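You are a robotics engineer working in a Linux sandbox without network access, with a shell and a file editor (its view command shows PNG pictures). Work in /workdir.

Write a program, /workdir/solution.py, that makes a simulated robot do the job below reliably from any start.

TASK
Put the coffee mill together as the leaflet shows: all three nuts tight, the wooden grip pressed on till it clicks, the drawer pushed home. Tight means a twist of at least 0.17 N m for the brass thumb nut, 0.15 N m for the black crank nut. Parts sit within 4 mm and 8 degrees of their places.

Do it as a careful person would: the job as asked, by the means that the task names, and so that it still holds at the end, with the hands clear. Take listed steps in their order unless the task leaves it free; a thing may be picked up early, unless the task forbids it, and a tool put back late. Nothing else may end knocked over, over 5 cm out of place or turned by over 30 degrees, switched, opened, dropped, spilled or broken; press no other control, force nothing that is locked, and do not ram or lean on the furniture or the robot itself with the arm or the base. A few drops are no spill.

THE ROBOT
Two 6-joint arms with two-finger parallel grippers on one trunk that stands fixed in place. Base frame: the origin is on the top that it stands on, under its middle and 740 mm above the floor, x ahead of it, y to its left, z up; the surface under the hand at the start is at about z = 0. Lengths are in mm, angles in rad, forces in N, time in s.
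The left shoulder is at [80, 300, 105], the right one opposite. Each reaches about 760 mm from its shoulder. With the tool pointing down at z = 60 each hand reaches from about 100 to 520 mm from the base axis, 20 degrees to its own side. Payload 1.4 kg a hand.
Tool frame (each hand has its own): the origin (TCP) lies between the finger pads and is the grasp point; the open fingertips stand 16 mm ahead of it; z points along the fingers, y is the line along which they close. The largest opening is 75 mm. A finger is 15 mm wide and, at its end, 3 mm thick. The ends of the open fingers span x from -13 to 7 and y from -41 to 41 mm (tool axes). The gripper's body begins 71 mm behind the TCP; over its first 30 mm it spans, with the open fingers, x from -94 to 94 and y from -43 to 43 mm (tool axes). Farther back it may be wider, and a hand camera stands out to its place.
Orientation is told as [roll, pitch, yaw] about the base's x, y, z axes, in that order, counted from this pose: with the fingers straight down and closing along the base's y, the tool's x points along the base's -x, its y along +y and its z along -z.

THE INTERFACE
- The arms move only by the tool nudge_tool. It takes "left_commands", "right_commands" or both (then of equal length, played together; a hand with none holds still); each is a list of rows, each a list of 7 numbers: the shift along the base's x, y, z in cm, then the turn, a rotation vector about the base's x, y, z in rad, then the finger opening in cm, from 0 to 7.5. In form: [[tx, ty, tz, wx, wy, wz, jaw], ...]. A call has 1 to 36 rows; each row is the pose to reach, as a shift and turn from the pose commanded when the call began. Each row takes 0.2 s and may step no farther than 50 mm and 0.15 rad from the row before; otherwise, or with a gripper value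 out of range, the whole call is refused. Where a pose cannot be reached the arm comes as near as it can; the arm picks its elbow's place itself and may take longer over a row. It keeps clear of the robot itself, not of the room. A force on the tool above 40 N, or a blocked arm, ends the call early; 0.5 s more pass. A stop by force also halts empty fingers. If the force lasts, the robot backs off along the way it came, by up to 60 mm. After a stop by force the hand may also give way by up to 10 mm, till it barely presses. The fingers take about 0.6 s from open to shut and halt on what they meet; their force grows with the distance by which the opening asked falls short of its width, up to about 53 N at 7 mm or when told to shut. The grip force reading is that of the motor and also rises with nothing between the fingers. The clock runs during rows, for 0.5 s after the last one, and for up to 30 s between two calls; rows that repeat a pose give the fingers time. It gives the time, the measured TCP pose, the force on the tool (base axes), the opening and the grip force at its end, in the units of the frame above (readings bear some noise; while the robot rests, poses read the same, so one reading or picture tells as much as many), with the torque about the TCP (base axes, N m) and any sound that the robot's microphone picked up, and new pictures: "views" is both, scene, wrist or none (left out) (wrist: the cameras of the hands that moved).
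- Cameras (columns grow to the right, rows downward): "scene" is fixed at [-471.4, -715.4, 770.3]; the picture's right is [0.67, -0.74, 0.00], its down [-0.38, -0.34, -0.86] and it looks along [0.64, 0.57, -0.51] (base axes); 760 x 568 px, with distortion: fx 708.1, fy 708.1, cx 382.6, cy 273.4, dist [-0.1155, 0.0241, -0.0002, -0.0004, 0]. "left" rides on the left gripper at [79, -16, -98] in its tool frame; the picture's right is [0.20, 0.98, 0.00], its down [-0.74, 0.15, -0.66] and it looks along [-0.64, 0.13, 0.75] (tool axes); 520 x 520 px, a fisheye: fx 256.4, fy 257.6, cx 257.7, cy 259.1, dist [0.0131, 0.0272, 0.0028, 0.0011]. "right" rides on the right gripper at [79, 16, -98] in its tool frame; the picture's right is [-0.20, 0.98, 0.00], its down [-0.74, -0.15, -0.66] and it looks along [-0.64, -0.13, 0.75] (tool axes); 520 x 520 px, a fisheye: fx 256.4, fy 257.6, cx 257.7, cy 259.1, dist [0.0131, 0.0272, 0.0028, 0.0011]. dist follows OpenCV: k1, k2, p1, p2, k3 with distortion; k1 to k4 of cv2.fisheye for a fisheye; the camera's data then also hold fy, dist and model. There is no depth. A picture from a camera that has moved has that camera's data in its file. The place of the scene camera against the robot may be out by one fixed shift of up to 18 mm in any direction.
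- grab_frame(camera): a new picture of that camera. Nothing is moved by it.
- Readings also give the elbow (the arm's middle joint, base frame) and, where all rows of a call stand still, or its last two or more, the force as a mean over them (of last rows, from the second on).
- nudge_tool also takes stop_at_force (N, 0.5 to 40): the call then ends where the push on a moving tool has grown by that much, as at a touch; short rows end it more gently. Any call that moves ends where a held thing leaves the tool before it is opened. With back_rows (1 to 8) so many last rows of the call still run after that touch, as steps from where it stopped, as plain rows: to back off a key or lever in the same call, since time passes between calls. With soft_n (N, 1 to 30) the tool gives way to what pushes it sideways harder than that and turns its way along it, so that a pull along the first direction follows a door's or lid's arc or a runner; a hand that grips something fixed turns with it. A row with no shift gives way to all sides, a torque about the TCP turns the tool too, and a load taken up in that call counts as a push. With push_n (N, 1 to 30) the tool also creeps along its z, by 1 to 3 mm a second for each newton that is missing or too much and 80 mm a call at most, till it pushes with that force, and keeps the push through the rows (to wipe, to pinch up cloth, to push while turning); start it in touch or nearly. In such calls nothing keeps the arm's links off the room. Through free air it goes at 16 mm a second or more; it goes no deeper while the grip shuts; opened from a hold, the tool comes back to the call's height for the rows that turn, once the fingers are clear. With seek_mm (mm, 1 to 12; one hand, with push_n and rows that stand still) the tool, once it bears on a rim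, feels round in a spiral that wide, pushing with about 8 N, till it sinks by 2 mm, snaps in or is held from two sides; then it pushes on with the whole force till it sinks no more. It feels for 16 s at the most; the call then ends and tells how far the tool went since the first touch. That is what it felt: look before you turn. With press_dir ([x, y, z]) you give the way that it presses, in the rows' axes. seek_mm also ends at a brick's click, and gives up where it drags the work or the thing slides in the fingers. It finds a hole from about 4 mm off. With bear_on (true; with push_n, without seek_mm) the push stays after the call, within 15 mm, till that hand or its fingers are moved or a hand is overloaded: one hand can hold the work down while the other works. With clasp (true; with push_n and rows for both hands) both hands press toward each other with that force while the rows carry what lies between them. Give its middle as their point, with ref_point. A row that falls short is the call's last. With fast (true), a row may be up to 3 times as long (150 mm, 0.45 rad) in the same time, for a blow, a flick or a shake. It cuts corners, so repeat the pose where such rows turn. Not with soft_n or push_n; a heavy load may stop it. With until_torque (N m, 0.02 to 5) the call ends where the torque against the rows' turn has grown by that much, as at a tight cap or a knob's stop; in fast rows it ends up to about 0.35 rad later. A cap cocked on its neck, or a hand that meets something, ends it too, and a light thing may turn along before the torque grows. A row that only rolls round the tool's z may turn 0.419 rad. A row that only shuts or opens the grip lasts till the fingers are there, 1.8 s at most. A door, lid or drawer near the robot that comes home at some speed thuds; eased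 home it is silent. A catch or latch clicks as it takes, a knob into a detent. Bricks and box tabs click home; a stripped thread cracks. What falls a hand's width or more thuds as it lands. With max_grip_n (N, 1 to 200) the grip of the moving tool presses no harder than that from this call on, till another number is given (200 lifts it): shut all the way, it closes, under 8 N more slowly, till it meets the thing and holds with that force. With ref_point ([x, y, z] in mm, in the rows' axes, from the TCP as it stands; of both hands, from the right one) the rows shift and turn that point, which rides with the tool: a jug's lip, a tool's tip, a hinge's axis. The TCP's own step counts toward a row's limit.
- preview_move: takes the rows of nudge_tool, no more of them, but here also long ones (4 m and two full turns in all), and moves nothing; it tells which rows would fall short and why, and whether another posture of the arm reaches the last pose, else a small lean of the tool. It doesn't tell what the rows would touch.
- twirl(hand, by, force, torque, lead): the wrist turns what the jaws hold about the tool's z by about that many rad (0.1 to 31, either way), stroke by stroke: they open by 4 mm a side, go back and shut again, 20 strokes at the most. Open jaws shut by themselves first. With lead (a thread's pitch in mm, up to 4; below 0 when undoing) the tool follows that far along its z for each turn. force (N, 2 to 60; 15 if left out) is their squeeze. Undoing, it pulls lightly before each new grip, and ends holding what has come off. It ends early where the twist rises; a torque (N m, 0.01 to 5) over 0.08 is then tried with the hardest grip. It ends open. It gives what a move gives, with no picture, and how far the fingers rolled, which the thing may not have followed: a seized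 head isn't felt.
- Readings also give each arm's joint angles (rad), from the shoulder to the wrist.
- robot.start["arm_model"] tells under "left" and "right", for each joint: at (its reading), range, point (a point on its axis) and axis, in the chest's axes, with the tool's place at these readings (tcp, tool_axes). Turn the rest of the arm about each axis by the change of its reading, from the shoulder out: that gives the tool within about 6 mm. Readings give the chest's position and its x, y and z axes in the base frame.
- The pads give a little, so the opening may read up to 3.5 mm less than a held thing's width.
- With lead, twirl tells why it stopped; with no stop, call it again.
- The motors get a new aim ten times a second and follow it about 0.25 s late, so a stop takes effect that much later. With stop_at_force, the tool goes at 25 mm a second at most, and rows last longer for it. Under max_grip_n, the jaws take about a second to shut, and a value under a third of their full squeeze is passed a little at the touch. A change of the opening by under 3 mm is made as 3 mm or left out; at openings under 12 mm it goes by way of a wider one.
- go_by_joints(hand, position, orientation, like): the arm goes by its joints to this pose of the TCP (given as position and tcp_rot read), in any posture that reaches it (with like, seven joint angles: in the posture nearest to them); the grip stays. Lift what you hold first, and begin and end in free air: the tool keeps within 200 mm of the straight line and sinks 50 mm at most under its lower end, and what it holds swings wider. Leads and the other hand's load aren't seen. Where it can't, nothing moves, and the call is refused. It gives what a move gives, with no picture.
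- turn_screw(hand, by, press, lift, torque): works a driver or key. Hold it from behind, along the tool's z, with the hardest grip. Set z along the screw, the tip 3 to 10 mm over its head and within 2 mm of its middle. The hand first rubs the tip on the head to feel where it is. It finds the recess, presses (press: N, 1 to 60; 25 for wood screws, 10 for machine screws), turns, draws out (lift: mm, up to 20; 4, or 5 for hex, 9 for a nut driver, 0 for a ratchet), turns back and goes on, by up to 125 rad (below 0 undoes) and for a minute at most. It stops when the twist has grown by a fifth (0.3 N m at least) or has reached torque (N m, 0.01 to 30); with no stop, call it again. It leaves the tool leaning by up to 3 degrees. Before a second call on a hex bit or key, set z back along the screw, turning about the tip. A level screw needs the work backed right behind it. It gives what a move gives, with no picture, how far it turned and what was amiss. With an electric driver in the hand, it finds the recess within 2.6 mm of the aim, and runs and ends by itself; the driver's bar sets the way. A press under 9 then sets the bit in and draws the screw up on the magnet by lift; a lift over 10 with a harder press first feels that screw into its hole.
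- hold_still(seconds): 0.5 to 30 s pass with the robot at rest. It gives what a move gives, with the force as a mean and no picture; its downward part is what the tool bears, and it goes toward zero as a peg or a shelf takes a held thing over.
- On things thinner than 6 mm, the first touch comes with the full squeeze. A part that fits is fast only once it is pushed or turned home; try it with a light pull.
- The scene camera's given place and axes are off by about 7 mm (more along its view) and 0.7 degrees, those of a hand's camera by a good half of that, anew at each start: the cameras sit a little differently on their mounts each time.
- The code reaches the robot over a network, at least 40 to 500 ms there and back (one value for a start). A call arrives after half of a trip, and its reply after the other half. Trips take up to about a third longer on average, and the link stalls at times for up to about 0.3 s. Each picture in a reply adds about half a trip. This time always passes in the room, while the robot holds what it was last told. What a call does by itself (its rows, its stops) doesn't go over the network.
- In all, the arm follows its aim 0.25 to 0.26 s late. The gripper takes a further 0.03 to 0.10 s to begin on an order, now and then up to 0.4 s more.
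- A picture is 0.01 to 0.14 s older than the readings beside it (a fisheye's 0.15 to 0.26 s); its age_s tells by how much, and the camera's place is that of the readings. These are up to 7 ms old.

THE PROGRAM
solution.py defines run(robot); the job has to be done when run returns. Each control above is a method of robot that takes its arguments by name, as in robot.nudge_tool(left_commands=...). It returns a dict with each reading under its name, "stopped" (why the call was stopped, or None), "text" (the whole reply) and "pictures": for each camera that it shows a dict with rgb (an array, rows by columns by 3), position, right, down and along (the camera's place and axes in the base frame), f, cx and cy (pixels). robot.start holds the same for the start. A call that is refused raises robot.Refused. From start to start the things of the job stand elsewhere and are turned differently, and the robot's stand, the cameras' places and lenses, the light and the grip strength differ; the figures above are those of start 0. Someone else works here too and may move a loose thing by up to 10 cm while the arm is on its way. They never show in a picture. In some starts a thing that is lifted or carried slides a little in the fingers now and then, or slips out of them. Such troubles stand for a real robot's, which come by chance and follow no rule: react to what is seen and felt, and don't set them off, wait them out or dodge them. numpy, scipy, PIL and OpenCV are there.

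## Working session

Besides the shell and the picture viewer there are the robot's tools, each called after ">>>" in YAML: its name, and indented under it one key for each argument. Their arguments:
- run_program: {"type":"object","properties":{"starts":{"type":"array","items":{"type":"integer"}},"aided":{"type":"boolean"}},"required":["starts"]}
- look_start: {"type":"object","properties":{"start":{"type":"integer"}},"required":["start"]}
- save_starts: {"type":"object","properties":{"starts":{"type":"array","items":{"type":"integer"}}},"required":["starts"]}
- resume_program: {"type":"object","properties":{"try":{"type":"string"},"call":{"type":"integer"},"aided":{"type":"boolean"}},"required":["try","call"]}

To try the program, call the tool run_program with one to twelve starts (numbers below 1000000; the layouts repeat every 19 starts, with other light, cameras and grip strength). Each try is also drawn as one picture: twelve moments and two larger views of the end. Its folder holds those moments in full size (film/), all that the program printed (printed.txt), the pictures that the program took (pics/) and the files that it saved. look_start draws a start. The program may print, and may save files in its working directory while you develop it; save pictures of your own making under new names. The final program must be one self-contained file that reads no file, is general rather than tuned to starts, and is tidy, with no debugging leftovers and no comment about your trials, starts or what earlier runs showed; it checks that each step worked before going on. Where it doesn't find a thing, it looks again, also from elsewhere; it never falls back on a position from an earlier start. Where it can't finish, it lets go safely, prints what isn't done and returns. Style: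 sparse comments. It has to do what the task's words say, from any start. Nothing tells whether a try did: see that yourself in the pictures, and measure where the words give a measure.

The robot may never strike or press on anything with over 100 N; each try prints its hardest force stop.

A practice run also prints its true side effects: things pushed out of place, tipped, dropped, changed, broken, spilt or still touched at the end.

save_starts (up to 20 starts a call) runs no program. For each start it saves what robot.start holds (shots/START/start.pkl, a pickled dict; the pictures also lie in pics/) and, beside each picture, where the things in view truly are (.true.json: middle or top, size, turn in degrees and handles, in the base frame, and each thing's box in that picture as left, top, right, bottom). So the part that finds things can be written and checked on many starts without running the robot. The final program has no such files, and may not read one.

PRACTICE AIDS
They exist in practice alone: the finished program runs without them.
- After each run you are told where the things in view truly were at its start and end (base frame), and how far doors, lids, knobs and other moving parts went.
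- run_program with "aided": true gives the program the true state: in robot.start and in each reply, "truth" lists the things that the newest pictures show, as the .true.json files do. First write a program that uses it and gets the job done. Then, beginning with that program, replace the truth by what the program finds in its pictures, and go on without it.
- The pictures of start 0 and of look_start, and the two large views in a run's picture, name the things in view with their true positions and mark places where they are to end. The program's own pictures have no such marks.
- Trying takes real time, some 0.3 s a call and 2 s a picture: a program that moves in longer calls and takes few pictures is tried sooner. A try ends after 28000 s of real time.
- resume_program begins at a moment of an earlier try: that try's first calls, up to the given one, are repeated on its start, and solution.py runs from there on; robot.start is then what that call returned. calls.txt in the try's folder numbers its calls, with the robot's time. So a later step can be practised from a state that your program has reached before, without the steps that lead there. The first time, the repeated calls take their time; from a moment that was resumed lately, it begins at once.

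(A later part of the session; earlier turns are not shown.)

```bash
cd /workdir/dev; cat job.py
```

```text
PITCH = 1.0
MILL_GYRATION = 60.0
LET_GO_EARLY = ('washer', 'grip', 'drawer')
SEATED = vec(0.7, 0.7, 4, 0.05, 0.05, 0.05)
ASIDE = [np.zeros(3)] * 3 + [rz(2.4 * k)[:, 0] * (0.6 + 0.11 * k) for k in range(15)]
DRAWER_ASIDE = [(0, 0.8), (0, -0.6), (0, 2), (1.6, 0.5), (-1.6, 0.5), (0, -2), (3, 0), (-3, 0)]


class Job(Handler):
    watched = False
    clicked = False

    def park(self, arm):
        self.watched = False
        super().park(arm)

    def seat(self, name):
        T = pose(p=UP * SEATS[kind(name)].height)
        if name == 'grip':
            return self.world.things['crank'] @ shifted(T, (CRANK_ARM, 0, 0))
        if name == 'drawer':
            T = shifted(T, (0, -59.7, 0))
        if name == 'hopper':
            T = T @ pose(rz(np.pi / 4))
        if kind(name) == 'nut':
            T = shifted(T, STUDS[int(name[3]) - 1])
        return self.world.things['body'] @ T

    def axes(self, name):
        """Two directions across a part's way onto its seat, and the one in which its height is counted."""
        return self.world.things['body'][:3, :3] @ rx(np.pi / 2) if name == 'drawer' else np.eye(3)

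    def play(self, name):
        return {name: np.kron(np.eye(2), self.axes(name)) * SEATED}

    def offset(self, arm):
        """Where the held part is, counted from its seat."""
        return (arm.part[:3, 3] - self.seat(arm.held)[:3, 3]) @ self.axes(arm.held)

    def height(self, arm):
        return self.offset(arm)[2]

    def has_way(self, name, way):
        others = Obstacles(self.scene(name, 'body')[1:])
        return all(others.clearance(carry(shifted(self.seat(name), way * share), load_balls(name))) > 0 for share in (0.5, 0.75, 1))

    def planner(self, name, turns=(0,), extra=lambda arm, T, grasp, obstacles: 0):
        """A function that plans the carry of a part from a start to its seat."""
        sort, (_, way, _, short) = kind(name), SEATS[kind(name)]
        lowest, out = short * (name in LET_GO_EARLY), self.axes(name)[:, 2]

        def plan(start):
            obstacles = Obstacles(self.scene(name))
            goals = [shifted(self.seat(name) @ pose(rz(turn)), out * lowest) for turn in turns]
            if name == 'drawer' and not self.has_way(name, out * (way + 12)):
                return None

            def cost(arm, T, grasp):
                place = place_cost(arm, T, grasp.width, obstacles, out * (way + 14 - lowest))
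                return place and total([place, extra(arm, T, grasp, obstacles)])

            return plan_carry(self.arms, sort, start, grasps(sort), lambda g: [T for goal in goals for T in spun(sort, goal, g.pose)],
                              cost, obstacles)

        return plan

    def bring(self, name, **choice):
        """Fetches a part to just above its seat. Returns the arm, and the hand's pose for each height above it."""
        _, way, _, short = SEATS[kind(name)]
        lowest, out = short * (name in LET_GO_EARLY), self.axes(name)[:, 2]
        plan = self.fetch(name, self.planner(name, **choice))
        arm, spin = plan.arm, pose(rz(heading_of(inv(self.seat(name)) @ plan.place @ inv(plan.grasp.pose))))

        def aim(height):
            level = pose(arm.anchor[:3, :3], arm.anchor[:3, :3] @ arm.grasp[:3, :3].T @ arm.grasp[:3, 3])
            return shifted(self.seat(name) @ spin @ (arm.grasp if LOOKS[kind(name)][2] else level), out * height)

        self.go_to_mill(arm, shifted(aim(way + 14), 25 * UP * (name == 'drawer')))
        self.watched = self.watch(arm, [arm.tool, aim(way / 2), aim(lowest)], self.seat(name)[:3, 3] + UP * (25 if name == 'drawer' else way + 6))
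        if self.watched:
            self.cross_check(arm)
        return arm, aim

    def measure(self, arm, search=False, check=False):
        anchor = arm.anchor
        self.observe(arm, False, search)
        if self.watched and (check or arm.anchor is not anchor):
            self.cross_check(arm)
        #D note('   at', self.offset(arm), np.degrees(tilt_of(arm.part)), arm.get('contact_force'), [t[:4] for t in truth(self, TRUE[kind(arm.held)]) if t[0][2] > 60 or arm.held == 'drawer'])
        return self.offset(arm)

    def sink(self, arm, gate, floor):
        """Lowers the held part for as long as it follows, in short steps near the gate."""
        height = self.height(arm)
        while height > floor + 1:
            step = min(height - floor, 3 if height > gate - 4.5 else 12)
            stop = arm.slide(shifted(arm.tool, -step * UP), 2, push=TOUCH, stop_at_force=13)
            before, height = height, self.height(arm)
            #D note('   sink', before, height, stop and 'STOP')
            if stop or before - height < 0.42 * step:
                break

    def pass_gate(self, arm, aim, gate):
        """Lowers the held part past a height at which it may be held up, trying again a little to the side if it is."""
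        sort, off, bias = kind(arm.held), self.offset(arm), np.zeros(3)
        end, last, thread = SEATS[sort].short, gate == SEATS[sort].gates[-1], sort in ('nut', 'cap')
        lean = np.zeros(3) if last else self.world.things['spindle'][:3, 2] * [1, 1, 0]
        centre = lean * (gate + 66) * (1 if np.linalg.norm(lean) > 0.03 else 0.3)
        for misses, aside in enumerate(centre + ASIDE):
            through = gate - max(min(3.2, (gate - end) / 2) - 0.2 * misses * (not thread), 1.1)
            if off[2] < through and (not last or np.hypot(*off[:2]) < 3.5):
                return
            if off[2] > gate + 11:
                arm.slide(shifted(aim(gate + 5), aside), 4, look=True, push=TOUCH, stop_at_force=13)
                off = self.measure(arm)
                if off[2] > gate + 11:
                    arm.line(shifted(arm.tool, 4 * UP), 4, look=True)
                    off = self.measure(arm, True)
                    continue
            high = max(off[2], gate + 3)
            via = [shifted(arm.tool, (high - off[2]) * UP), *(shifted(aim(height), aside - bias) for height in (high, gate + 2))]
            arm.slide(shifted(aim(gate - 2.5), aside - bias), 2, via, push=TOUCH, stop_at_force=13)
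            #D note('   peck', gate, (aside - bias)[:2], self.offset(arm), arm.reply['stopped'] and 'STOP')
            if self.height(arm) < gate - 0.5:
                self.sink(arm, gate, end - 0.7 if last else gate - 4.8)
            off = self.offset(arm)
            if last or off[2] >= through:
                off = self.measure(arm, off[2] >= through, thread or misses % 3 == 2)
                #D off[2] < through or note('   HELD UP')
            error = (off - aside) * [1, 1, 0]
            bias = np.clip(bias + 0.5 * error * (np.linalg.norm(error) > 2), -2.5, 2.5)
        raise Trouble(f'the {LABELS[sort]} does not go down')

    def insert(self, arm, aim):
        for gate in SEATS[kind(arm.held)].gates:
            self.pass_gate(arm, aim, gate)

    def mark(self, name, T, height=0.0):
        """Notes that a part sits at a height above its seat, turned like T."""
        seat = self.seat(name)
        self.world.mark_fitted(name, shifted(seat @ pose(rz(heading_of(inv(seat) @ T))), self.axes(name)[:, 2] * height))

    def let_go(self, arm, height=0.0):
        name, T = arm.held, arm.part
        arm.release(4)
        self.leave(arm, name, T, height)

    def leave(self, arm, name, T, height=0.0):
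        """Lifts the open hand off a part, and checks that the part sits at that height."""
        self.mark(name, T, height)
        arm.line(shifted(arm.tool, UP * 30), 7, look=True)
        if not self.is_on(name, height, self.observe(arm, False, **self.play(name))):
            raise Trouble(f'the {LABELS[kind(name)]} does not sit in its place')

    def is_on(self, name, height=0.0, sight=None):
        """Whether a part that was let go on its seat is seen there, from one side or another. If not, it counts as loose."""
        world, views, near = self.world, [], self.nearest(self.seat(name)[:3, 3])
        if name not in world.fitted:
            return False
        for arm in (near, near, self.other(near)):
            sight = sight or self.look_at(arm, middle(name, world.things[name]), views, **self.play(name))
            T = world.things[name]
            off = change(self.seat(name), T)[:3] @ self.axes(name) - height * UP
            #D note('check', name, sight.score[name], off, np.degrees(tilt_of(T)), [t[:4] for t in truth(self, TRUE[kind(name)]) if t[0][2] > 60 or name == 'drawer'])
            self.mark(name, T, height)
            if (sight.score[name] or 0) > 0.28 and np.hypot(*off[:2]) < 3 and abs(off[2]) < 3.5 and tilt_of(T) < 0.13:
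                return True
            views.append(sight.view)
            sight = None
        del world.fitted[name]
        guesses = [shifted(world.things[name], (up - height) * UP) for up in range(0, SEATS[kind(name)].way + 3, 3)]
        merit, T = best_guess(views, kind(name), guesses, [1.5, 1.5, 1.5, 0.06, 0.06, 0.06])
        if merit > 5:
            world.things[name] = T
            world.perched.add(name)
        return False

    def find_spindle(self):
        """Looks from two sides how the spindle leans."""
        self.mark('spindle', self.world.things['spindle'])
        seat, views = self.world.things['spindle'], []
        for _ in range(2):
            views.append(self.look_at(self.nearest(seat[:3, 3]), apply(seat, (0, 0, 80)), views).view)
        leans = (0.045,) if 'hopper' in self.world.fitted else (0.05, 0.1)
        guesses = [seat] + [seat @ pose(rot(rz(way * np.pi / 5)[:, 0] * lean)) for lean in leans for way in range(10)]
        self.world.mark_fitted('spindle', best_guess(views, 'spindle', guesses, [0.4, 0.4, 0.5, 0.02, 0.02, 0.3])[1])
        #D note('spindle top', self.world.things['spindle'][:2, 2] * 110, [t[:4] for t in truth(self, 'burr spindle') + truth(self, 'mill body')]); show(views[-1], {'spindle': self.world.things['spindle']}, 'find')

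    def put_on(self, name):
        if not self.is_on(name):
            if name in ('hopper', 'bush'):
                self.find_spindle()
            arm, aim = self.bring(name)
            self.insert(arm, aim)
            if name == 'bush':
                self.mark('spindle', self.world.things['spindle'])
            self.let_go(arm)

    def start_nut(self, name):
        """Sets a nut on its thread and gives it a first turn."""
        short = SEATS[kind(name)].short

        def stroke(arm, T, grasp, obstacles):
            angle = abs(grasp.tilt) <= 50 and span(arm, shifted(T, short * UP), self.seat(name)[:3, 3], grasp.width, obstacles, -2.4)
            return 5 / angle if angle > 0.95 else None

        arm, aim = self.bring(name, extra=stroke)
        self.insert(arm, aim)
        self.use(arm)
        centre = self.seat(name)[:3, 3]
        angle = span(arm, aim(short), centre, arm.gap, self.obstacles(arm), -2.4)
        arm.swing(centre, -angle, 0.5, push=-2 * UP, until_torque=0.2)
        #D note('   first stroke', angle, arm.reply['stopped'], arm.part[:3, 3] - centre, arm.get('contact_force'))
        self.let_go(arm, short)

    def tighten(self, name, torque, plan):
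        """Screws a nut down stroke by stroke, till two firm strokes in a row have met the torque."""
        arm, width, stroke, world = plan.arm, plan.grasp.width, plan.cost, self.world
        hold = inv(self.seat(name)) @ plan.place
        arm.jaw = opened(width)
        self.go_to_mill(arm, shifted(plan.place, 35 * UP), **{name: SEATED})
        height = np.clip(world.things[name][2, 3] - self.seat(name)[2, 3], 0, 7)
        arm.line(shifted(self.seat(name) @ hold, (height + 10) * UP), look=True)
        self.observe(arm, False, **{name: SEATED * 0.5})
        centre, start, firm, met = self.seat(name)[:3, 3], self.seat(name) @ hold, False, 0
        #D note('tighten', name, arm.side, stroke, plan.grasp.tilt, height)
        arm.line(shifted(start, height * UP), 4)
        for _ in range(int(56 / stroke) + 8):
            arm.settle(shifted(start, height * UP), 2.0, 1)
            arm.set_jaw(0, 60 if firm else 15)
            if abs(arm.gap - width) > 4:
                raise Trouble(f'the fingers missed the {LABELS[kind(name)]}')
            if firm:
                stop = arm.swing(centre, -min(stroke, 1.1), step=0.028, until_torque=torque)
            else:
                stop = arm.swing(centre, -stroke, stroke / 2 / np.pi * PITCH + 0.6, until_torque=0.14)
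            angle = wrap(heading_of(start @ inv(arm.tool)) - stroke / 2) + stroke / 2
            #D note('   turn', _, firm, stop and stop[:60], angle, (arm.tool @ inv(plan.grasp.pose))[:3, 3] - centre, arm.get('contact_force'), arm.get('torque')[2], arm.gap)
            arm.set_jaw(opened(width))
            met = met + 1 if firm and stop and 'torque' in stop else 0
            if met == 2:
                return self.leave(arm, name, self.seat(name))
            #D if stop: arm.snap(); note('   true', [t[:4] for t in truth(self, TRUE[kind(name)]) + truth(self, 'mill crank') if t[0][2] > 60])
            firm, height = bool(stop), max(height - angle / 2 / np.pi * PITCH, 0)
            arm.trace([turned(shifted(start, height * UP), -a, centre) for a in np.linspace(angle, 0, int(abs(angle) / 0.11) + 2)[1:]])
        raise Trouble(f'the {LABELS[kind(name)]} does not come tight')

    def screw_on_nut(self, name):
        if not self.is_on(name, 3):
            self.start_nut(name)
        plan = plan_strokes(self.arms, 'nut', self.seat(name), Obstacles(self.scene(name)))
        if plan.cost < 0.5:
            raise Trouble('no hand can turn the thumb nut')
        self.use(plan.arm)
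        self.tighten(name, 0.3, plan)

    def far_side(self):
        """The heading from the spindle toward the shoulder that is farther from it."""
        centre = self.seat('crank')[:3, 3]
        x, y, _ = shoulder(self.other(self.nearest(centre)).side) - centre
        return np.arctan2(y, x + 130)

    def put_on_crank(self):
        """Rests the crank on the spindle's square, and turns it till it drops on."""
        if self.is_on('crank'):
            return
        centre, quarter = self.seat('crank')[:3, 3], 1.75

        def swing(arm, T, grasp, obstacles):
            if span(arm, shifted(T, 3 * UP), centre, grasp.width, obstacles, -quarter) == quarter:
                return 3 * wrap(heading_of(T @ inv(grasp.pose)) - quarter - self.far_side()) ** 2

        arm, aim = self.bring('crank', turns=np.arange(24) * np.pi / 12, extra=swing)
        self.insert(arm, aim)
        self.use(arm).swing(self.seat('crank')[:3, 3], -quarter, step=0.05, push_n=4, press_dir=[0, 0, -1])
        #D note('   swung', self.height(arm))
        arm.play([vec(0, 0, 1.5, 0, 0, 0)])
        self.sink(arm, 10, -0.7)
        if self.measure(arm)[2] > 5:
            raise Trouble("the crank does not drop onto the spindle's square")
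        self.let_go(arm)

    def find_crank(self):
        """Looks which way the crank points."""
        world, centre, views = self.world, self.seat('crank')[:3, 3], []
< truncated lines 286-336 >
        if helper.gap < 4:
            raise Trouble("the fingers missed the crank's end")
        helper.set_jaw(helper.gap + 4)
        self.tighten('cap', 0.28, plan)
        self.park(plan.arm)
        helper.set_jaw(44)
        helper.line(backed(helper.tool, 45))

    def turn_crank(self, heading):
        """Takes the crank by its end and turns it, in as many goes as it takes."""
        world = self.world
        for _ in range(6):
            crank, centre = world.things['crank'], self.seat('crank')[:3, 3]
            angle = wrap(heading - heading_of(crank))
            #D note('turn crank', np.degrees(angle))
            if abs(angle) < 0.05:
                return
            name = 'grip' if 'grip' in world.fitted else 'crank'
            point, width = ((CRANK_ARM, 0, 35), 28.8) if name == 'grip' else ((CRANK_ARM, 0, 20), 7.9)
            obstacles = Obstacles(self.scene('crank', 'grip'))

            def cost(option):
                arm, T = option
                place = place_cost(arm, T, opened(width), obstacles, 40 * UP)
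                return place and place + 12 * (abs(angle) - span(arm, T, centre, width, obstacles, angle))

            poses = [backed(crank @ pose(hand_frame(yaw, tilt), point), 11) for yaw in np.arange(18) * np.pi / 9 for tilt in (0.3, 0.55, 0.8, 1.05)]
            _, best = cheapest([(arm, T) for arm in self.arms for T in poses], cost)
            if best is None:
                break
            arm, T = best
            hold, turn = inv(crank) @ T, np.sign(angle) * span(arm, T, centre, width, obstacles, angle)
            self.use(arm).jaw = width + 20
            self.go_to_mill(arm, shifted(T, 40 * UP))
            arm.line(world.things['crank'] @ hold, 5)
            arm.set_jaw(0, 12)
            start = arm.tool
            arm.swing(self.seat('crank')[:3, 3], turn, step=0.07, stop_at_force=20)
            world.turn_crank(heading_of(arm.tool @ inv(start)))
            arm.set_jaw(width + 14)
            arm.line(shifted(arm.tool, 40 * UP), 7, look=True)
            self.observe(arm, False)
        raise Trouble('the crank could not be turned')

    def point_crank(self):
        self.find_crank()
        self.turn_crank(heading_of(self.world.things['body']))

    def press_on_grip(self):
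        """Drops the grip onto the crank's pin, takes it from above and presses till it clicks."""
        self.find_crank()
        if not self.is_on('grip', 1):
            self.clicked = False
            arm, aim = self.bring('grip')
            self.insert(arm, aim)
            self.let_go(arm, 2)
            #D checkpoint(self, 'gripon')
        if self.clicked:
            return
        seat, obstacles = self.seat('grip'), Obstacles(self.scene('grip'))

        def cost(option):
            arm, grasp, T = option
            place = place_cost(arm, T, opened(grasp.width), obstacles, 45 * UP)
            return place and place + 10 * np.sum(give(arm.side, arm.solve(T), -100 * UP) ** 2)

        _, best = cheapest([(arm, grasp, T) for arm in self.arms for grasp in grasps('grip', range(5, 45, 5), (4,))
                            for T in spun('grip', seat, grasp.pose)], cost)
        if best is None:
            self.point_crank()
            raise Trouble('no hand can press the grip')
        arm, grasp, T = best
        self.use(arm).jaw = opened(grasp.width)
        self.go_to_mill(arm, shifted(T, 45 * UP))
        arm.line(shifted(self.seat('grip') @ inv(seat) @ T, 3 * UP), 5)
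        arm.sounds.clear()
        arm.set_jaw(0, 60)
        start = arm.q
        for force in (6, 11, 15, 18, 22, 26, 30):
            arm.follow([start] * 3, push=-force * UP)
            #D note('press', force, change(arm.real(start), arm.tool), arm.get('contact_force'), arm.sounds[-1], arm.gap)
            if any('snap' in sound or 'click' in sound for sound in arm.sounds):
                self.clicked = True
                arm.release(7)
                return self.leave(arm, 'grip', seat)
        raise Trouble('the grip did not click')

    def start_drawer(self):
        """Rests the drawer's back on the ledge of the opening, and slides it half way in."""
        _, gate, _, short = SEATS['drawer']
        arm, aim = self.bring('drawer')

        def at(out, aside, up):
            return shifted(aim(out), self.axes('drawer') @ vec(aside, up, 0))

        for aside, up in DRAWER_ASIDE:
            for out, hover in ((9, 6), (6, 3), (4.5, 1.5), (3.5, 0.8), (3, 0.4), (2.5, 0)):
                arm.line(at(gate + out, aside, up + hover), 4, look=True)
                self.measure(arm, check=out == 4.5)
                back = apply(inv(self.seat('drawer')) @ arm.part, (0, gate, 0))
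                #D note('   back', back)
                if hover < 2 and abs(back[0] - aside) < 0.7:
                    break
            for out in (gate - 11, gate - 27, short):
                arm.slide(at(out, aside * (out > gate - 12), up), 3, look=True, push=TOUCH, stop_at_force=13)
                if self.measure(arm)[2] > out + 8:
                    #D note('   HELD UP')
                    break
            if self.height(arm) < short + 14:
                self.mark('drawer', arm.part, self.height(arm))
                arm.release(4)
                return arm.line(shifted(arm.tool, UP * 35), 7)
            arm.line(shifted(arm.tool, self.axes('drawer')[:, 2] * (gate + 6 - self.height(arm))), 4)
        raise Trouble('the drawer does not go into its opening')

    def find_drawer(self):
        """Looks how far the drawer stands out of the mill. If it is not seen there, it counts as loose."""
        world, views, mill = self.world, [], self.world.things['body']
        point = apply(mill, (0, -80, 35))
        near = self.nearest(point)
        world.fitted.pop('drawer', None)
        for arm in (near, self.other(near), near):
            views.append(self.look_at(arm, point, views, lambda eye: 12 * abs(facing(mill, eye) - 0.45)).view)
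            seat, out = self.seat('drawer'), self.axes('drawer')[:, 2]
            merit, T = best_guess(views[-1:], 'drawer', [shifted(seat, out * far) for far in range(0, 80, 4)], [1.5, 1.5, 1.5, 0.04, 0.04, 0.02])
            #D note('   drawer', merit, change(seat, T)[:3] @ self.axes('drawer'), [t[:4] for t in truth(self, 'drawer') + truth(self, 'body')]); show(views[-1], {'body': world.things['body'], 'drawer': T}, 'find')
            if merit > 1.5:
                far = max(change(seat, T)[:3] @ out, 0)
                self.mark('drawer', T, far)
                return far
        raise Trouble('the drawer was not seen in the mill')

    def plan_push(self, points, out, far, obstacles, pushed):
        """The best hand, and its pose with the fingertips on one of the points of an upright face at the end of a push."""
        balls, pushed = hand_balls(0) - [2.5, 0, 12, 0], Obstacles(placed(pushed, pose(p=-2 * out)))

        def touching(R, point):
            P = balls[:, :3] @ R.T
            depth = (balls[:, 3] - P @ out)[P[:, 2] < 26 + balls[:, 3] / 2].max()
            return pose(R, point - R @ vec(2.5, 0, 12) + out * depth)

        def cost(option):
            arm, T = option
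            if margin(arm.solve(T)) > 0 and pushed.clearance(carry(T, hand_balls(0))) > 0:
                stages = ((0, 0), (far / 2, 0), (far + 14, 0), (far + 14, 35))
                return total([2 + 2 * T[:3, 2] @ out, *(strain(arm, shifted(T, out * by + UP * up), [0], obstacles, 3) for by, up in stages)])

        frames = [rz(np.arctan2(out[1], out[0]) + yaw) @ ry(-tilt) @ rx(lean) @ DOWN for yaw in np.arange(24) * np.pi / 12
                  for tilt in (0, 0.3, 0.5, 0.7, 0.9) for lean in np.linspace(-0.6, 0.6, 7)]
        poses = [touching(R, point) for R in frames for point in points if R[:, 2] @ out < 0.1]
        return cheapest([(arm, T) for arm in self.arms for T in poses], cost)[1]

    def push(self, arm, T, out, far, forces):
        """Comes down in front of something that stands far out, and pushes it till the hand is at T. Returns what is left."""
        #D note('push', arm.side, np.degrees(np.arccos(-T[2, 2])), T[:3, 2] @ out, far)
        self.use(arm).jaw = 0
        self.go_to_mill(arm, shifted(T, (far + 14) * out + 35 * UP))
        arm.line(shifted(T, (far + 14) * out), 7)
        for force in forces:
            arm.slide(T, 3, push=-force * out, stop_at_force=force + 13)
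            left = np.clip(change(T, arm.tool)[:3] @ out, 0, far)
            #D note('   pushed', force, change(T, arm.tool), arm.get('contact_force'), arm.sounds[-1], arm.reply['stopped'])
            if left < 2:
                break
        arm.line(shifted(arm.tool, 12 * out), 5)
        arm.line(shifted(arm.tool, 35 * UP))
        return left

    def push_drawer(self, far, force):
        """Pushes the drawer in with shut fingertips beside its knob, part of the way first if no hand has room for more."""
        out = self.axes('drawer')[:, 2]
        for left in (0, far / 2):
            goal = shifted(self.seat('drawer'), left * out)
            best = self.plan_push(apply(goal, [(x, -6, 23) for x in (-25, 25)]), out, far - left, Obstacles(self.scene('drawer')),
                                  placed(BULK['drawer'] + [block(-13, 13, -27, -7, 9, 35)], goal))
            if best:
                return self.mark('drawer', goal, left + self.push(*best, out, far - left, [force]))
        raise Trouble("no hand can reach the drawer's front")

    def make_room(self):
        """Pushes the mill a little way, or round a little, if the drawer has no way into it where it stands."""
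        world, mill = self.world, self.world.things['body']

        def works(T):
            world.put_mill(T)
            found = Obstacles(world.fixed()[1:]).clearance(carry(T, load_balls('body'))) > 2 and self.planner('drawer')(None)
            world.put_mill(mill)
            return found

        for far in (12, 20, 28, 38):
            for face in (mill @ pose(rz(k * np.pi / 2)) for k in range(4)):
                for aside in (0, -42, 42)[int(face[:3, 1] @ mill[:3, 1] > 0.5):]:
                    share = far / (MILL_GYRATION ** 2 + aside ** 2)
                    T = moved(mill, np.r_[face[:3, 1] * share * MILL_GYRATION ** 2, 0, 0, share * aside])
                    goal, (off, angle) = T @ inv(mill) @ face, apart(T, world.home)
                    if off < 42 and angle < 0.42 and works(moved(mill, 0.8 * change(mill, T))):
                        best = self.plan_push([apply(goal, (aside, -57.2, 32))], -goal[:3, 1], far, Obstacles(self.scene('body')),
                                              placed(BULK['body'], T))
                        if best:
                            #D note('make room', far, aside, change(mill, T))
                            left = self.push(*best, -goal[:3, 1], far, range(6, 22, 2))
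                            world.put_mill(moved(mill, change(mill, T) * (1 - left / far)))
                            return self.locate_mill(0.45)
        raise Trouble('the drawer has no room in front of the mill')

    def close_drawer(self):
        if 'drawer' not in self.world.fitted:
            for _ in range(3):
                if self.planner('drawer')(None):
                    break
                self.make_room()
            self.start_drawer()
            #D checkpoint(self, 'drawerin')
        far = self.find_drawer()
        for force in (3.5, 4.5, 5.5, 6.5):
            self.push_drawer(far, force)
            far = self.find_drawer()
            if far < 1.5:
                return
        raise Trouble('the drawer does not go home')

    def back_off(self, arm):
        """Takes the hand, and what it holds, straight out of where it was working."""
        if arm.held:
            far, axes = SEATS[kind(arm.held)].way + 14 - self.height(arm), self.axes(arm.held)
            if 0 < far < 125 and np.hypot(*(change(self.seat(arm.held), arm.part)[:3] @ axes)[:2]) < 15:
                arm.slide(shifted(arm.tool, far * axes[:, 2]), 5, stop_at_force=20)
        elif arm.jaw < 1:
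            arm.release(7)
        obstacles = self.obstacles(arm)
        if arm.clearance(arm.q, obstacles) < 12:
            ways = [arm.solve(shifted(backed(arm.tool, back), up * UP)) for back, up in ((0, 35), (20, 20), (35, 0), (0, 15))]
            ways = [q for q in ways if margin(q) > 0]
            if ways:
                arm.slide(arm.real(max(ways, key=lambda q: min(arm.clearance(q, obstacles), 12))), 6, stop_at_force=20)

    def withdraw(self):
        """Leaves both hands empty and out of the way."""
        for arm in self.arms:
            try:
                self.back_off(arm)
            except Trouble:
                pass
            for name, T in arm.lost.items():
                self.world.things[name] = shifted(T, (self.world.support(T[:3, 3]) - T[2, 3]) * UP)
            arm.lost.clear()
        for arm in self.arms:
            if arm.held:
                self.lay_aside(arm)
        for arm in self.arms:
            self.park(arm)

    def attempt(self, *steps, tries=6):
        """Runs a step, starting it afresh after a trouble. Returns the last trouble if it never works."""
        for again in range(tries):
            try:
                if again:
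                    self.withdraw()
                    if self.world:
                        self.locate_mill()
                return steps[0](*steps[1:]) and None
            except Exception as error:
                trouble = error
                #D if not isinstance(error, Trouble) or len(_troubles) > 6: raise
                #D note('TROUBLE', error if isinstance(error, Trouble) else traceback.format_exc()); checkpoint(self, 'trouble'); _troubles.append('%d %s' % (_calls[0], str(error)[:60]))
        return trouble


def run(robot):
    job = Job(robot)
    #D job = resumed(job)
    steps = [('finding the parts', job.survey),
             *((LABELS[name], job.put_on, name) for name in ('ring', 'spindle', 'hopper')),
             ('first thumb nut', job.screw_on_nut, 'nut1'), ('second thumb nut', job.screw_on_nut, 'nut2'),
             *((LABELS[name], job.put_on, name) for name in ('bush', 'cover')),
             ('crank', job.put_on_crank), ('washer', job.put_on, 'washer'), ('crank nut', job.screw_on_cap),
             ('wooden grip', job.press_on_grip), ('pointing the crank', job.point_crank), ('drawer', job.close_drawer)]
    for k, (label, *step) in enumerate(steps):
        #D if k < getattr(job, 'step', 0): continue
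        #D job.step = k; note('=====', k, label); checkpoint(job, 'step%d' % k)
        trouble = job.attempt(*step)
        if trouble and k < len(steps) - 3:
            print(f'Stopped because {trouble}. Not done:', ', '.join(step[0] for step in steps[k:]))
            break
        if trouble:
            print(f'Not done, because {trouble}:', label)
    try:
        job.withdraw()
    except Trouble as trouble:
        print('The hands could not be cleared away:', trouble)
```

```bash
cd /workdir/dev; sed -n 284,340p job.py; (timeout 560 ./py smoke.py 3 9 2>&1 | head -30)
```

```text
        """Looks which way the crank points."""
        world, centre, views = self.world, self.seat('crank')[:3, 3], []
        near = self.nearest(centre)
        for arm in (near, self.other(near), near):
            views.append(self.look_at(arm, centre + 10 * UP, views, far=200).view)
            world.turn_crank(0)
            crank = world.things['crank']
            guesses = [turned(crank, angle, centre) for angle in np.arange(0, 2 * np.pi, 0.1)]
            merit, T = best_guess(views[-1:], 'crank', guesses, [0.7, 0.7, 0.7, 0.04, 0.04, 0.06])
            if merit > 1.2:
                return world.turn_crank(heading_of(T @ inv(crank)))
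        raise Trouble('the crank was not seen on the spindle')

    def fork(self, arm, crank, obstacles):
        """The best pose for open fingers on both sides of the crank's end."""
        def cost(option):
            T, price = option
            return total([price, *(strain(arm, backed(T, by), [30], obstacles, 1.5) for by in (0, 45))])

        frames = [(hand_frame(np.pi + yaw, tilt), 3 * yaw ** 2 + 3 * (tilt - 1.2) ** 2)
                  for yaw in (0, -0.3, 0.3, -0.55, 0.55) for tilt in (0.7, 0.95, 1.2, 1.45)]
        _, best = cheapest([(backed(crank @ pose(R, (CRANK_ARM, 0, 11)), 2), price) for R, price in frames], cost)
        return best and best[0]

    def plan_cap(self):
        plans = []
        for arm in self.arms:
            T = self.fork(arm, self.world.things['crank'], Obstacles(self.scene()))
            if T is not None:
                obstacles = Obstacles(self.scene('cap') + arm.bulk(arm.solve(T), 30))
                plans.append((plan_strokes([self.other(arm)], 'cap', self.seat('cap'), obstacles), arm, T))
        return max((p for p in plans if p[0].cost > 1.3), key=lambda p: p[0].cost, default=None)

    def screw_on_cap(self):
        world = self.world
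        if not self.is_on('cap', 2.5):
            self.start_nut('cap')
        self.find_crank()
        found = self.plan_cap()
        if found is None:
            self.turn_crank(self.far_side())
            found = self.plan_cap()
        if found is None:
            raise Trouble('no hand can hold the crank while the other turns its nut')
        plan, helper, T = found
        fork = inv(world.things['crank']) @ T
        self.use(helper).jaw = 56
        self.go_to_mill(helper, backed(T, 45))
        helper.line(backed(world.things['crank'] @ fork, 25), look=True)
        self.observe(helper, False)
        helper.line(world.things['crank'] @ fork, 4)
        helper.set_jaw(0, 10)
        #D note('fork', helper.gap)
        if helper.gap < 4:
            raise Trouble("the fingers missed the crank's end")
        helper.set_jaw(helper.gap + 4)
        self.tighten('cap', 0.28, plan)

TROUBLE put_on ['washer'] the washer does not go down
screw_on_cap ok 138 11s; 
TROUBLE press_on_grip [] the wooden grip does not go down
point_crank ok 254 0s; close_drawer ok 287 8s; withdraw ok 289 0s; 
```

```bash
cd /workdir/dev; cat plan.py handle.py
```

```text
Grasp = namedtuple('Grasp', 'pose width cost tilt')
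Plan = namedtuple('Plan', 'arm grasp pick place cost')

# Where a part is taken: the point between the pads, its width there, and the headings of the hand (degrees).
HOLDS = dict(
    ring=[((0, 0, 11), 43.4, [0])], spindle=[((0, 0, 68), 9.8, [0]), ((0, 0, 80), 9.8, [0])],
    hopper=[((0, 0, 47), 60.4, range(0, 180, 15))], nut=[((0, 0, 14), 24.3, [0])], bush=[((0, 0, 14), 23.9, [0])],
    cover=[((0, 0, 10.5), 35.4, [0])], washer=[((0, 0, 1.4), 21.5, [0])], cap=[((0, 0, 15.3), 28, [0])],
    grip=[((0, 0, 24), 28.8, [0])], crank=[((0, 0, 8), 20, [0, 180]), ((0, 0, 10), 20, [0, 180])],
    drawer=[((0, 16, 26), 55.4, [90, 270]), ((0, -2.3, 36.5), 9.6, [0, 180])])
HOLDS_UPSIDE_DOWN = dict(
    HOLDS, nut=[((0, 0, 9.5), 24.3, [0])], bush=[((0, 0, 8.3), 23.9, [0])], cap=[((0, 0, 14.5), 28, [0])],
    ring=[((0, 0, 7), 43.4, [0])], cover=[((0, 0, 2), 60.8, [0])], hopper=[((0, 0, 10), 59.5, [0])])


@lru_cache(None)
def grasps(name, tilts=range(-50, 71, 10), depths=(4, 8, 11)):
    found, own = [], Obstacles(BULK[name])
    for tilt in tilts:
        for point, width, headings in (HOLDS_UPSIDE_DOWN if abs(tilt) > 110 else HOLDS)[name]:
            for heading in headings:
                R = hand_frame(np.radians(heading), np.radians(tilt))
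                for depth in depths:
                    across = depth / 7 if abs(tilt) > 110 else np.clip(-1 + depth * tilt / 150, -1.5, 2)
                    G = pose(R, point - R @ vec(across, 0, depth))
                    if own.clearance(carry(G, hand_balls(opened(width)))) > -1:
                        found.append(Grasp(G, width, min(abs(tilt) / 40, 1.8) ** 2 + (depth / 11) ** 2, tilt))
    return sorted(found, key=lambda g: g.cost)


def rough_grasps(name, start):
    """Holds across a part's middle from any side: good enough to lift it out of a tight place."""
    shape, found = SHAPES[name], []
    for yaw in np.arange(12) * np.pi / 6:
        for tilt in (0, 0.45, -0.45):
            R = start[:3, :3].T @ hand_frame(yaw, tilt)
            across = (shape.corners - shape.middle) @ R[:, 1]
            point = shape.middle + R[:, 1] * (across.max() + across.min()) / 2
            found += [Grasp(pose(R, point - depth * R[:, 2]), np.ptp(across), np.ptp(across) / 4, None) for depth in (8, 11)]
    return sorted((g for g in found if g.width < 62), key=lambda g: g.cost)


def opened(width, room=7):
    return min(width + min(2 * room, width), 75)


def strain(arm, T, gaps, obstacles, least=1.0):
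    """A cost for having the hand at T, or None where it cannot be."""
    q = arm.solve(T)
    if margin(q) < 0.05 or any(np.abs(q - barred).max() < 0.13 for barred in arm.barred):
        return None
    balls = np.vstack([hand_balls(gap, arm.palm) for gap in gaps])
    clear = obstacles.clearance(carry(T, balls), least + 11)
    own = arm.body_clearance(q, balls, obstacles) if clear > least else 0
    if own < 8:
        return None
    tight = 0.5 * np.exp((least - clear) / 2.5) + 2 * np.exp((8 - own) / 6) + np.exp((0.05 - margin(q)) / 0.08)
    return tight + 0.08 * q[5] ** 2 + 0.1 * q[4] ** 2


def total(costs):
    """The sum of costs that are worked out one by one; None as soon as one is."""
    result = 0
    for cost in costs:
        if cost is None:
            return None
        result += cost
    return result


def backed(T, by):
    return T @ pose(p=(0, 0, -by))


def turned(T, angle, centre):
    return moved(T, vec(0, 0, 0, 0, 0, angle), centre)


def cheapest(options, cost):
    rated = [(c, k) for k, c in enumerate(map(cost, options)) if c is not None]
    return (min(rated)[0], options[min(rated)[1]]) if rated else (None, None)


def spun(name, T, G, step=10):
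    """T @ G for all turns about its z that leave the part as it is."""
    return [T @ pose(rz(turn)) @ G for turn in np.radians(np.arange(0, 360, LOOKS[name][2] or step))]


def pick_cost(arm, T, width, obstacles):
    if T[2, 2] > -0.55 or abs(T[2, 1]) > 0.25:
        return None
    gap, far = opened(width), np.linalg.norm(T[:2, 3] - shoulder(arm.side)[:2])
    stages = [(T, [gap, width], 1.0), (backed(T, 18), [gap], 2), (backed(T, 40), [gap], 4), (shifted(T, 45 * UP), [width], 3)]
    cost = total(strain(arm, U, gaps, obstacles, least) for U, gaps, least in stages)
    if cost:
        sight = np.linspace(apply(backed(T, 40), arm.mount[:3, 3]), apply(T, (0, 0, -5)), 14)
        return cost + 20 * T[2, 1] ** 2 + (max(far - 380, 0) / 130) ** 2 + 3 * (obstacles.distances(sight).min() < 3)


def best_pick(arm, name, start, grasp, obstacles):
    if start is None:
        return 0, None
    return cheapest(spun(name, start, grasp.pose), lambda T: pick_cost(arm, T, grasp.width, obstacles))


def place_cost(arm, T, width, obstacles, way):
    """`way` leads from the part's seat out into free air."""
    gap = opened(width, 4)
    stages = [(T, [width, gap], 0.6), (shifted(T, way), [width], 3), (shifted(T, way / 2), [width], 1.5),
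              (shifted(T, 30 * UP), [gap], 1.5)]
    return total(strain(arm, U, gaps, obstacles, least) for U, gaps, least in stages)


def span(arm, T, centre, width, obstacles, limit=-3.4):
    """How far toward the limit the hand can turn from T about the upright through a point."""
    angles = np.linspace(0, limit, int(abs(limit) / 0.2) + 2)
    for angle, further in zip(angles, angles[1:]):
        if strain(arm, turned(T, further, centre), [width, opened(width)], obstacles, 2) is None:
            return abs(angle)
    return abs(limit)


def plan_carry(arms, name, start, choices, ends, cost, obstacles):
    """The cheapest way to take a part from its start (None: from anywhere) to one of ends(grasp), or None."""
    best = None
    for grasp in choices:
        for arm in arms:
            if best and grasp.cost > best.cost - 0.6:
                return best
            pick, at = best_pick(arm, name, start, grasp, obstacles)
            if pick is None or best and grasp.cost + pick > best.cost - 0.3:
                continue
            place, to = cheapest(ends(grasp), lambda T: cost(arm, T, grasp))
            if place is not None and (best is None or grasp.cost + pick + place < best.cost):
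                best = Plan(arm, grasp, at, to, grasp.cost + pick + place)
    return best


def plan_strokes(arms, name, seat, obstacles):
    """The hold on a nut from which the hand can turn it farthest clockwise: a plan whose cost is that angle."""
    best = Plan(None, None, None, None, 0)
    for grasp in grasps(name, range(10, 50, 5), (8,)):
        for arm in arms:
            poses = spun(name, seat, grasp.pose)
            free = [total(strain(arm, shifted(T, UP * up), [grasp.width, opened(grasp.width)], obstacles, 2) for up in (0, 7))
                    is not None for T in poses]
            for k, T in enumerate(poses):
                steps = next((n for n in range(19) if not free[k - n]), 19) - 1
                if np.radians(10 * steps) > best.cost * 1.1 and place_cost(arm, T, opened(grasp.width), obstacles, 35 * UP):
                    best = Plan(arm, grasp, None, T, np.radians(10 * steps))
    return best


def set_on(name, T, grasp, spot):
    """The hand's pose T, shifted so that the held part stands on the spot."""
    part = T @ inv(grasp)
    return shifted(T, spot - [*apply(part, SHAPES[name].middle)[:2], apply(part, SHAPES[name].corners)[:, 2].min()])


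def look_poses(arm, point, obstacles, far=165.0, tilts=(0, 15, 30, 45), angles=(8, 24)):
    """Joint readings from which the hand's camera sees a point clear of the fingers, easiest first."""
    found = []
    outward = np.arctan2(*(point - shoulder(arm.side))[1::-1])
    for reach in (far, far + 40, far + 90):
        for tilt in tilts:
            for swing in (0, -30, 30, -60, 60, -95, 95):
                for angle in angles:
                    R = hand_frame(outward + np.radians(swing), np.radians(tilt))
                    T = pose(R, point - R @ (arm.mount[:3, 3] + reach * ry(-np.radians(angle))[:, 2]))
                    cost, eye = strain(arm, T, [75], obstacles, 14), apply(T, arm.mount[:3, 3])
                    if cost is not None:
                        hidden = obstacles.distances(np.linspace(point + unit(eye - point) * 25, eye, 16)).min() < 6
                        found.append((cost + (reach - far) / 60 + (tilt + angle - tilts[1] - angles[0]) ** 2 / 2500 + 3 * hidden, arm.solve(T), eye))
    return sorted(found, key=lambda f: f[0])
SIDE_TILT = dict(cap=96)
TOUCH = np.zeros(3)


class Handler(Lookout):
    """Takes things up, stands them up and passes them from one hand to the other by way of the table."""

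    def go(self, arm, T, **free):
        arm.travel(arm.solve(T), self.airspace(arm), look=True)
        return self.observe(arm, search=bool(arm.held), **free)

    def go_to_mill(self, arm, T, **free):
        score = self.go(arm, T, boards=False, **free).score['body']
        #D note('at mill', score)
        if score is not None and score < 0.15:
            raise Trouble('the mill is no longer where it was seen')

    def pick(self, name, plan):
        arm, world, width, sort = self.use(plan.arm), self.world, plan.grasp.width, kind(name)
        was = world.things[name]
        leeway = {name: world.leeway(sort, was) * 0.5}
        world.perched.discard(name)
        arm.jaw = min(width + 36, 75)
        score = self.go(arm, backed(plan.pick, 40), **leeway).score[name]
        if score is not None and score < 0.27:
            raise Trouble(f'the {LABELS[sort]} is no longer where it was seen')
        T = shifted(plan.pick, middle(name, world.things[name]) - middle(name, was))
        if LOOKS[sort][2]:
            T = world.grounded(name, world.things[name]) @ inv(was) @ plan.pick
        T = shifted(T, 0.7 * UP)
        arm.jaw = opened(width)
        arm.line(backed(T, 18))
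        if arm.slide(T, 4, stop_at_force=14) and apart(arm.tool, T)[0] > 5:
            raise Trouble(f'the fingers met something on their way to the {LABELS[sort]}')
        arm.settle(T, 2.0, 2)
        arm.set_jaw(0, 60, look=True)
        #D note('gripped', name, arm.gap, width, change(T, arm.tool))
        if not (width - 4.5 if plan.grasp.tilt is not None else 2) < arm.gap < width + 2.5:
            raise Trouble(f'the {LABELS[sort]} was missed')
        self.observe(arm, **leeway)
        part = min(spun(sort, world.things.pop(name), np.eye(4), 2), key=lambda U: apart(U @ plan.grasp.pose, arm.tool)[1])
        grasp = inv(part) @ arm.tool
        arm.hold(name, grasp @ pose(p=(0, apply(inv(grasp), plan.grasp.pose[:3, 3])[1], 0)))
        #D note('in hand', change(inv(plan.grasp.pose), inv(arm.grasp)), apply(inv(arm.tool) @ part, plan.grasp.pose[:3, 3])[1])
        arm.line(shifted(arm.tool, UP * max(45, self.way_out(arm))), 8)
        return arm

    def way_out(self, arm):
        """How far the held part has to rise to be off the spindle or a stud."""
        sort, (x, y, z) = kind(arm.held), apply(inv(self.world.things['body']), arm.part[:3, 3])
        on_axis = sort in ('spindle', 'hopper', 'bush', 'cover', 'crank') and np.hypot(x, y) < 15
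        return SEATS[sort].height + SEATS[sort].way + 14 - z if on_axis else 0

    def put_down(self, arm, T, spot):
        name = arm.held
        self.go(arm, shifted(T, 45 * UP))
        T = set_on(kind(name), T, arm.grasp, spot)
        arm.line(shifted(T, 8 * UP), 8)
        arm.slide(shifted(T, -0.7 * UP), 2, push=TOUCH, stop_at_force=13)
        #D note('put down', name, change(T, arm.tool), np.degrees(tilt_of(arm.part)))
        if arm.tool[2, 3] > T[2, 3] + 9:
            raise Trouble(f'something lies where the {LABELS[kind(name)]} was to be put down')
        self.world.set_down(name, arm.part)
        arm.release(5)
        arm.line(shifted(arm.tool, 45 * UP), 8)

    def spots(self, name, near):
        """Level, open places on the boards and between them, the best first."""
        world, radius = self.world, min(SHAPES[kind(name)].radius, 40)
        grid = columns((150, world.boards[0][1, 3] - 90), (430, world.boards[1][1, 3] + 90), 15).reshape(-1, 3)
        grid[:, 2] = world.support(grid)
        around = grid[:, None] + (radius + 14) * np.array([rz(a)[:, 0] for a in np.arange(8) * np.pi / 4])
        grid = grid[np.ptp(world.support(around), axis=1) == 0]
        room = Obstacles(self.scene(name)).distances(grid + 12 * UP, slice(3, None)).min(0) - radius
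        tall = Obstacles(world.bulk(name)).distances(grid + 70 * UP).min(0)
        cost = np.linalg.norm(grid - near, axis=1) / 200 + (55 / np.maximum(room, 1)) ** 2 + (90 / np.maximum(tall, 1)) ** 2
        found = []
        for k in np.argsort(cost):
            if room[k] > 18 and all(np.linalg.norm(grid[k] - spot) > 55 for spot in found):
                found.append(grid[k])
        return found[:14]

    def has_room(self, name, T):
        """Whether a part can lie at T, on level ground and clear of other things."""
        balls = carry(T, load_balls(kind(name)))
        return np.ptp(self.world.support(balls[:, :3])) == 0 and Obstacles(self.scene(name)[3:]).clearance(balls) > 14

    def plan_shift(self, name, start, rest, spot, ending):
        """A carry that leaves the part on the spot, resting at a tilt (degrees), handy for the next hand if it can."""
        sort, obstacles = kind(name), Obstacles(self.scene(name))
        righting = [(arm, grasp) for arm in self.arms for grasp in grasps(sort, (-50, 50), (11,))]

        def ends(grasp):
            level = grasp.tilt - np.sign(grasp.tilt) * rest
            tilts = {np.sign(level) * max(abs(level) - lean, 0) for lean in ((0, 7, 14) if abs(level) > 30 else (0,))}
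            return [set_on(sort, pose(hand_frame(yaw, np.radians(tilt))), grasp.pose, spot)
                    for tilt in tilts if -52 < tilt < 56 for yaw in np.arange(18) * np.pi / 9]

        def cost(arm, T, grasp):
            place, part = place_cost(arm, T, grasp.width, obstacles, 45 * UP), T @ inv(grasp.pose)
            if place and (LOOKS[sort][2] or rest > 30):
                following = [ending[:2]] if LOOKS[sort][2] else righting
                place = self.has_room(name, part) and place + min(best_pick(a, sort, part, g, obstacles)[0] or 8 for a, g in following)
            return place + ((np.degrees(tilt_of(part)) - rest) / 12) ** 2 if place else None

        choices = grasps(sort, range(-40, 51, 10) if LOOKS[sort][2] else range(-175, 180, 5), (8, 11))
        return plan_carry(self.arms, sort, start, choices, ends, cost, obstacles)

    def plan_lift_out(self, name, start, spot):
        sort, obstacles = kind(name), Obstacles(self.scene(name))

        def ends(grasp):
            return [set_on(sort, pose(rz(yaw)) @ start @ grasp.pose, grasp.pose, spot) for yaw in np.arange(12) * np.pi / 6]

        def cost(arm, T, grasp):
            return place_cost(arm, T, grasp.width, obstacles, 45 * UP) if self.has_room(name, T @ inv(grasp.pose)) else None

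        return plan_carry(self.arms, sort, start, rough_grasps(sort, start), ends, cost, obstacles)

    def shift(self, name, ending):
        """Carries a part one stage nearer to standing where the ending's hand can take it."""
        sort, start, obstacles = kind(name), self.world.things[name], Obstacles(self.scene(name))
        tilt, here = np.degrees(tilt_of(start)), middle(name, start)
        spots = self.spots(name, here)
        open_ground = [spot for spot in self.spots(name, vec(330, here[1] / 2, 0)) if np.linalg.norm(spot - here) > 35]

        def handy(spot):
            stands = [flat(*spot[:2], yaw, spot[2]) for yaw in np.radians(np.arange(0, LOOKS[sort][2] or 1, 45))]
            return any(best_pick(ending.arm, sort, T, ending.grasp, obstacles)[0] for T in stands)

        def plans():
            if tilt < 125:
                yield from ((self.plan_shift(name, start, 0, spot, ending), spot) for spot in spots if handy(spot))
            if 30 < tilt < 125:
                yield from ((self.plan_shift(name, start, 0, spot, ending), spot) for spot in spots + open_ground[:4] if not handy(spot))
            for rest in [SIDE_TILT.get(sort, 90), tilt] if tilt > 125 else [tilt]:
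                found = [(self.plan_shift(name, start, rest, spot, ending), spot) for spot in open_ground[:5]]
                yield from sorted((f for f in found if f[0]), key=lambda f: f[0].cost)
            yield from ((self.plan_lift_out(name, start, spot), spot) for spot in open_ground[:4])

        for plan, spot in plans():
            if plan:
                #D note('shift', name, tilt, '->', plan.arm.side, spot, plan.grasp.tilt, plan.cost, np.degrees(np.arccos(-plan.pick[2, 2])), np.degrees(np.arccos(-plan.place[2, 2])), np.degrees(tilt_of(plan.place @ inv(plan.grasp.pose))))
                return self.put_down(self.pick(name, plan), plan.place, spot)
        raise Trouble(f'the {LABELS[sort]} lies where it cannot be taken')

    def fetch(self, name, planner):
        """Takes a part up as planner(start) plans, once it lies so that there is such a plan."""
        for _ in range(7):
            plan = planner(self.locate(name))
            if plan:
                #D note('plan', name, plan.arm.side, plan.cost, np.degrees(np.arccos(-plan.pick[2, 2])), np.degrees(np.arccos(-plan.place[2, 2])), plan.grasp.pose[:3, 3])
                self.pick(name, plan)
                return plan
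            ending = planner(None)
            if ending is None:
                raise Trouble(f'no hand can bring the {LABELS[kind(name)]} to its place')
            self.shift(name, ending)
        raise Trouble(f'the {LABELS[kind(name)]} could not be stood up')

    def lay_aside(self, arm):
        """Puts down whatever the hand holds."""
        name, tilt = arm.held, np.degrees(tilt_of(pose(arm.grasp[:3, :3] @ DOWN)))
        sort, obstacles = kind(name), Obstacles(self.scene())
        self.use(arm)
        for spot in (spot + drop * UP for drop in (0, 3, 7) for spot in self.spots(name, arm.tool[:3, 3] * [1, 1, 0])):
            upright = [set_on(sort, pose(rz(yaw)) @ arm.grasp, arm.grasp, spot) for yaw in np.arange(18) * np.pi / 9]
            plain = [set_on(sort, pose(hand_frame(yaw, lean)), arm.grasp, spot) for yaw in np.arange(18) * np.pi / 9 for lean in (0.2, 0.6)]
            for ends in (upright, plain)[:1 + (tilt > 35)]:
                ends = [T for T in ends if self.has_room(name, T @ inv(arm.grasp))]
                _, T = cheapest(ends, lambda T: place_cost(arm, T, arm.gap, obstacles, 45 * UP))
                if T is not None:
                    return self.put_down(arm, T, spot)
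        raise Trouble(f'there is no place to put the {LABELS[sort]} down')
```

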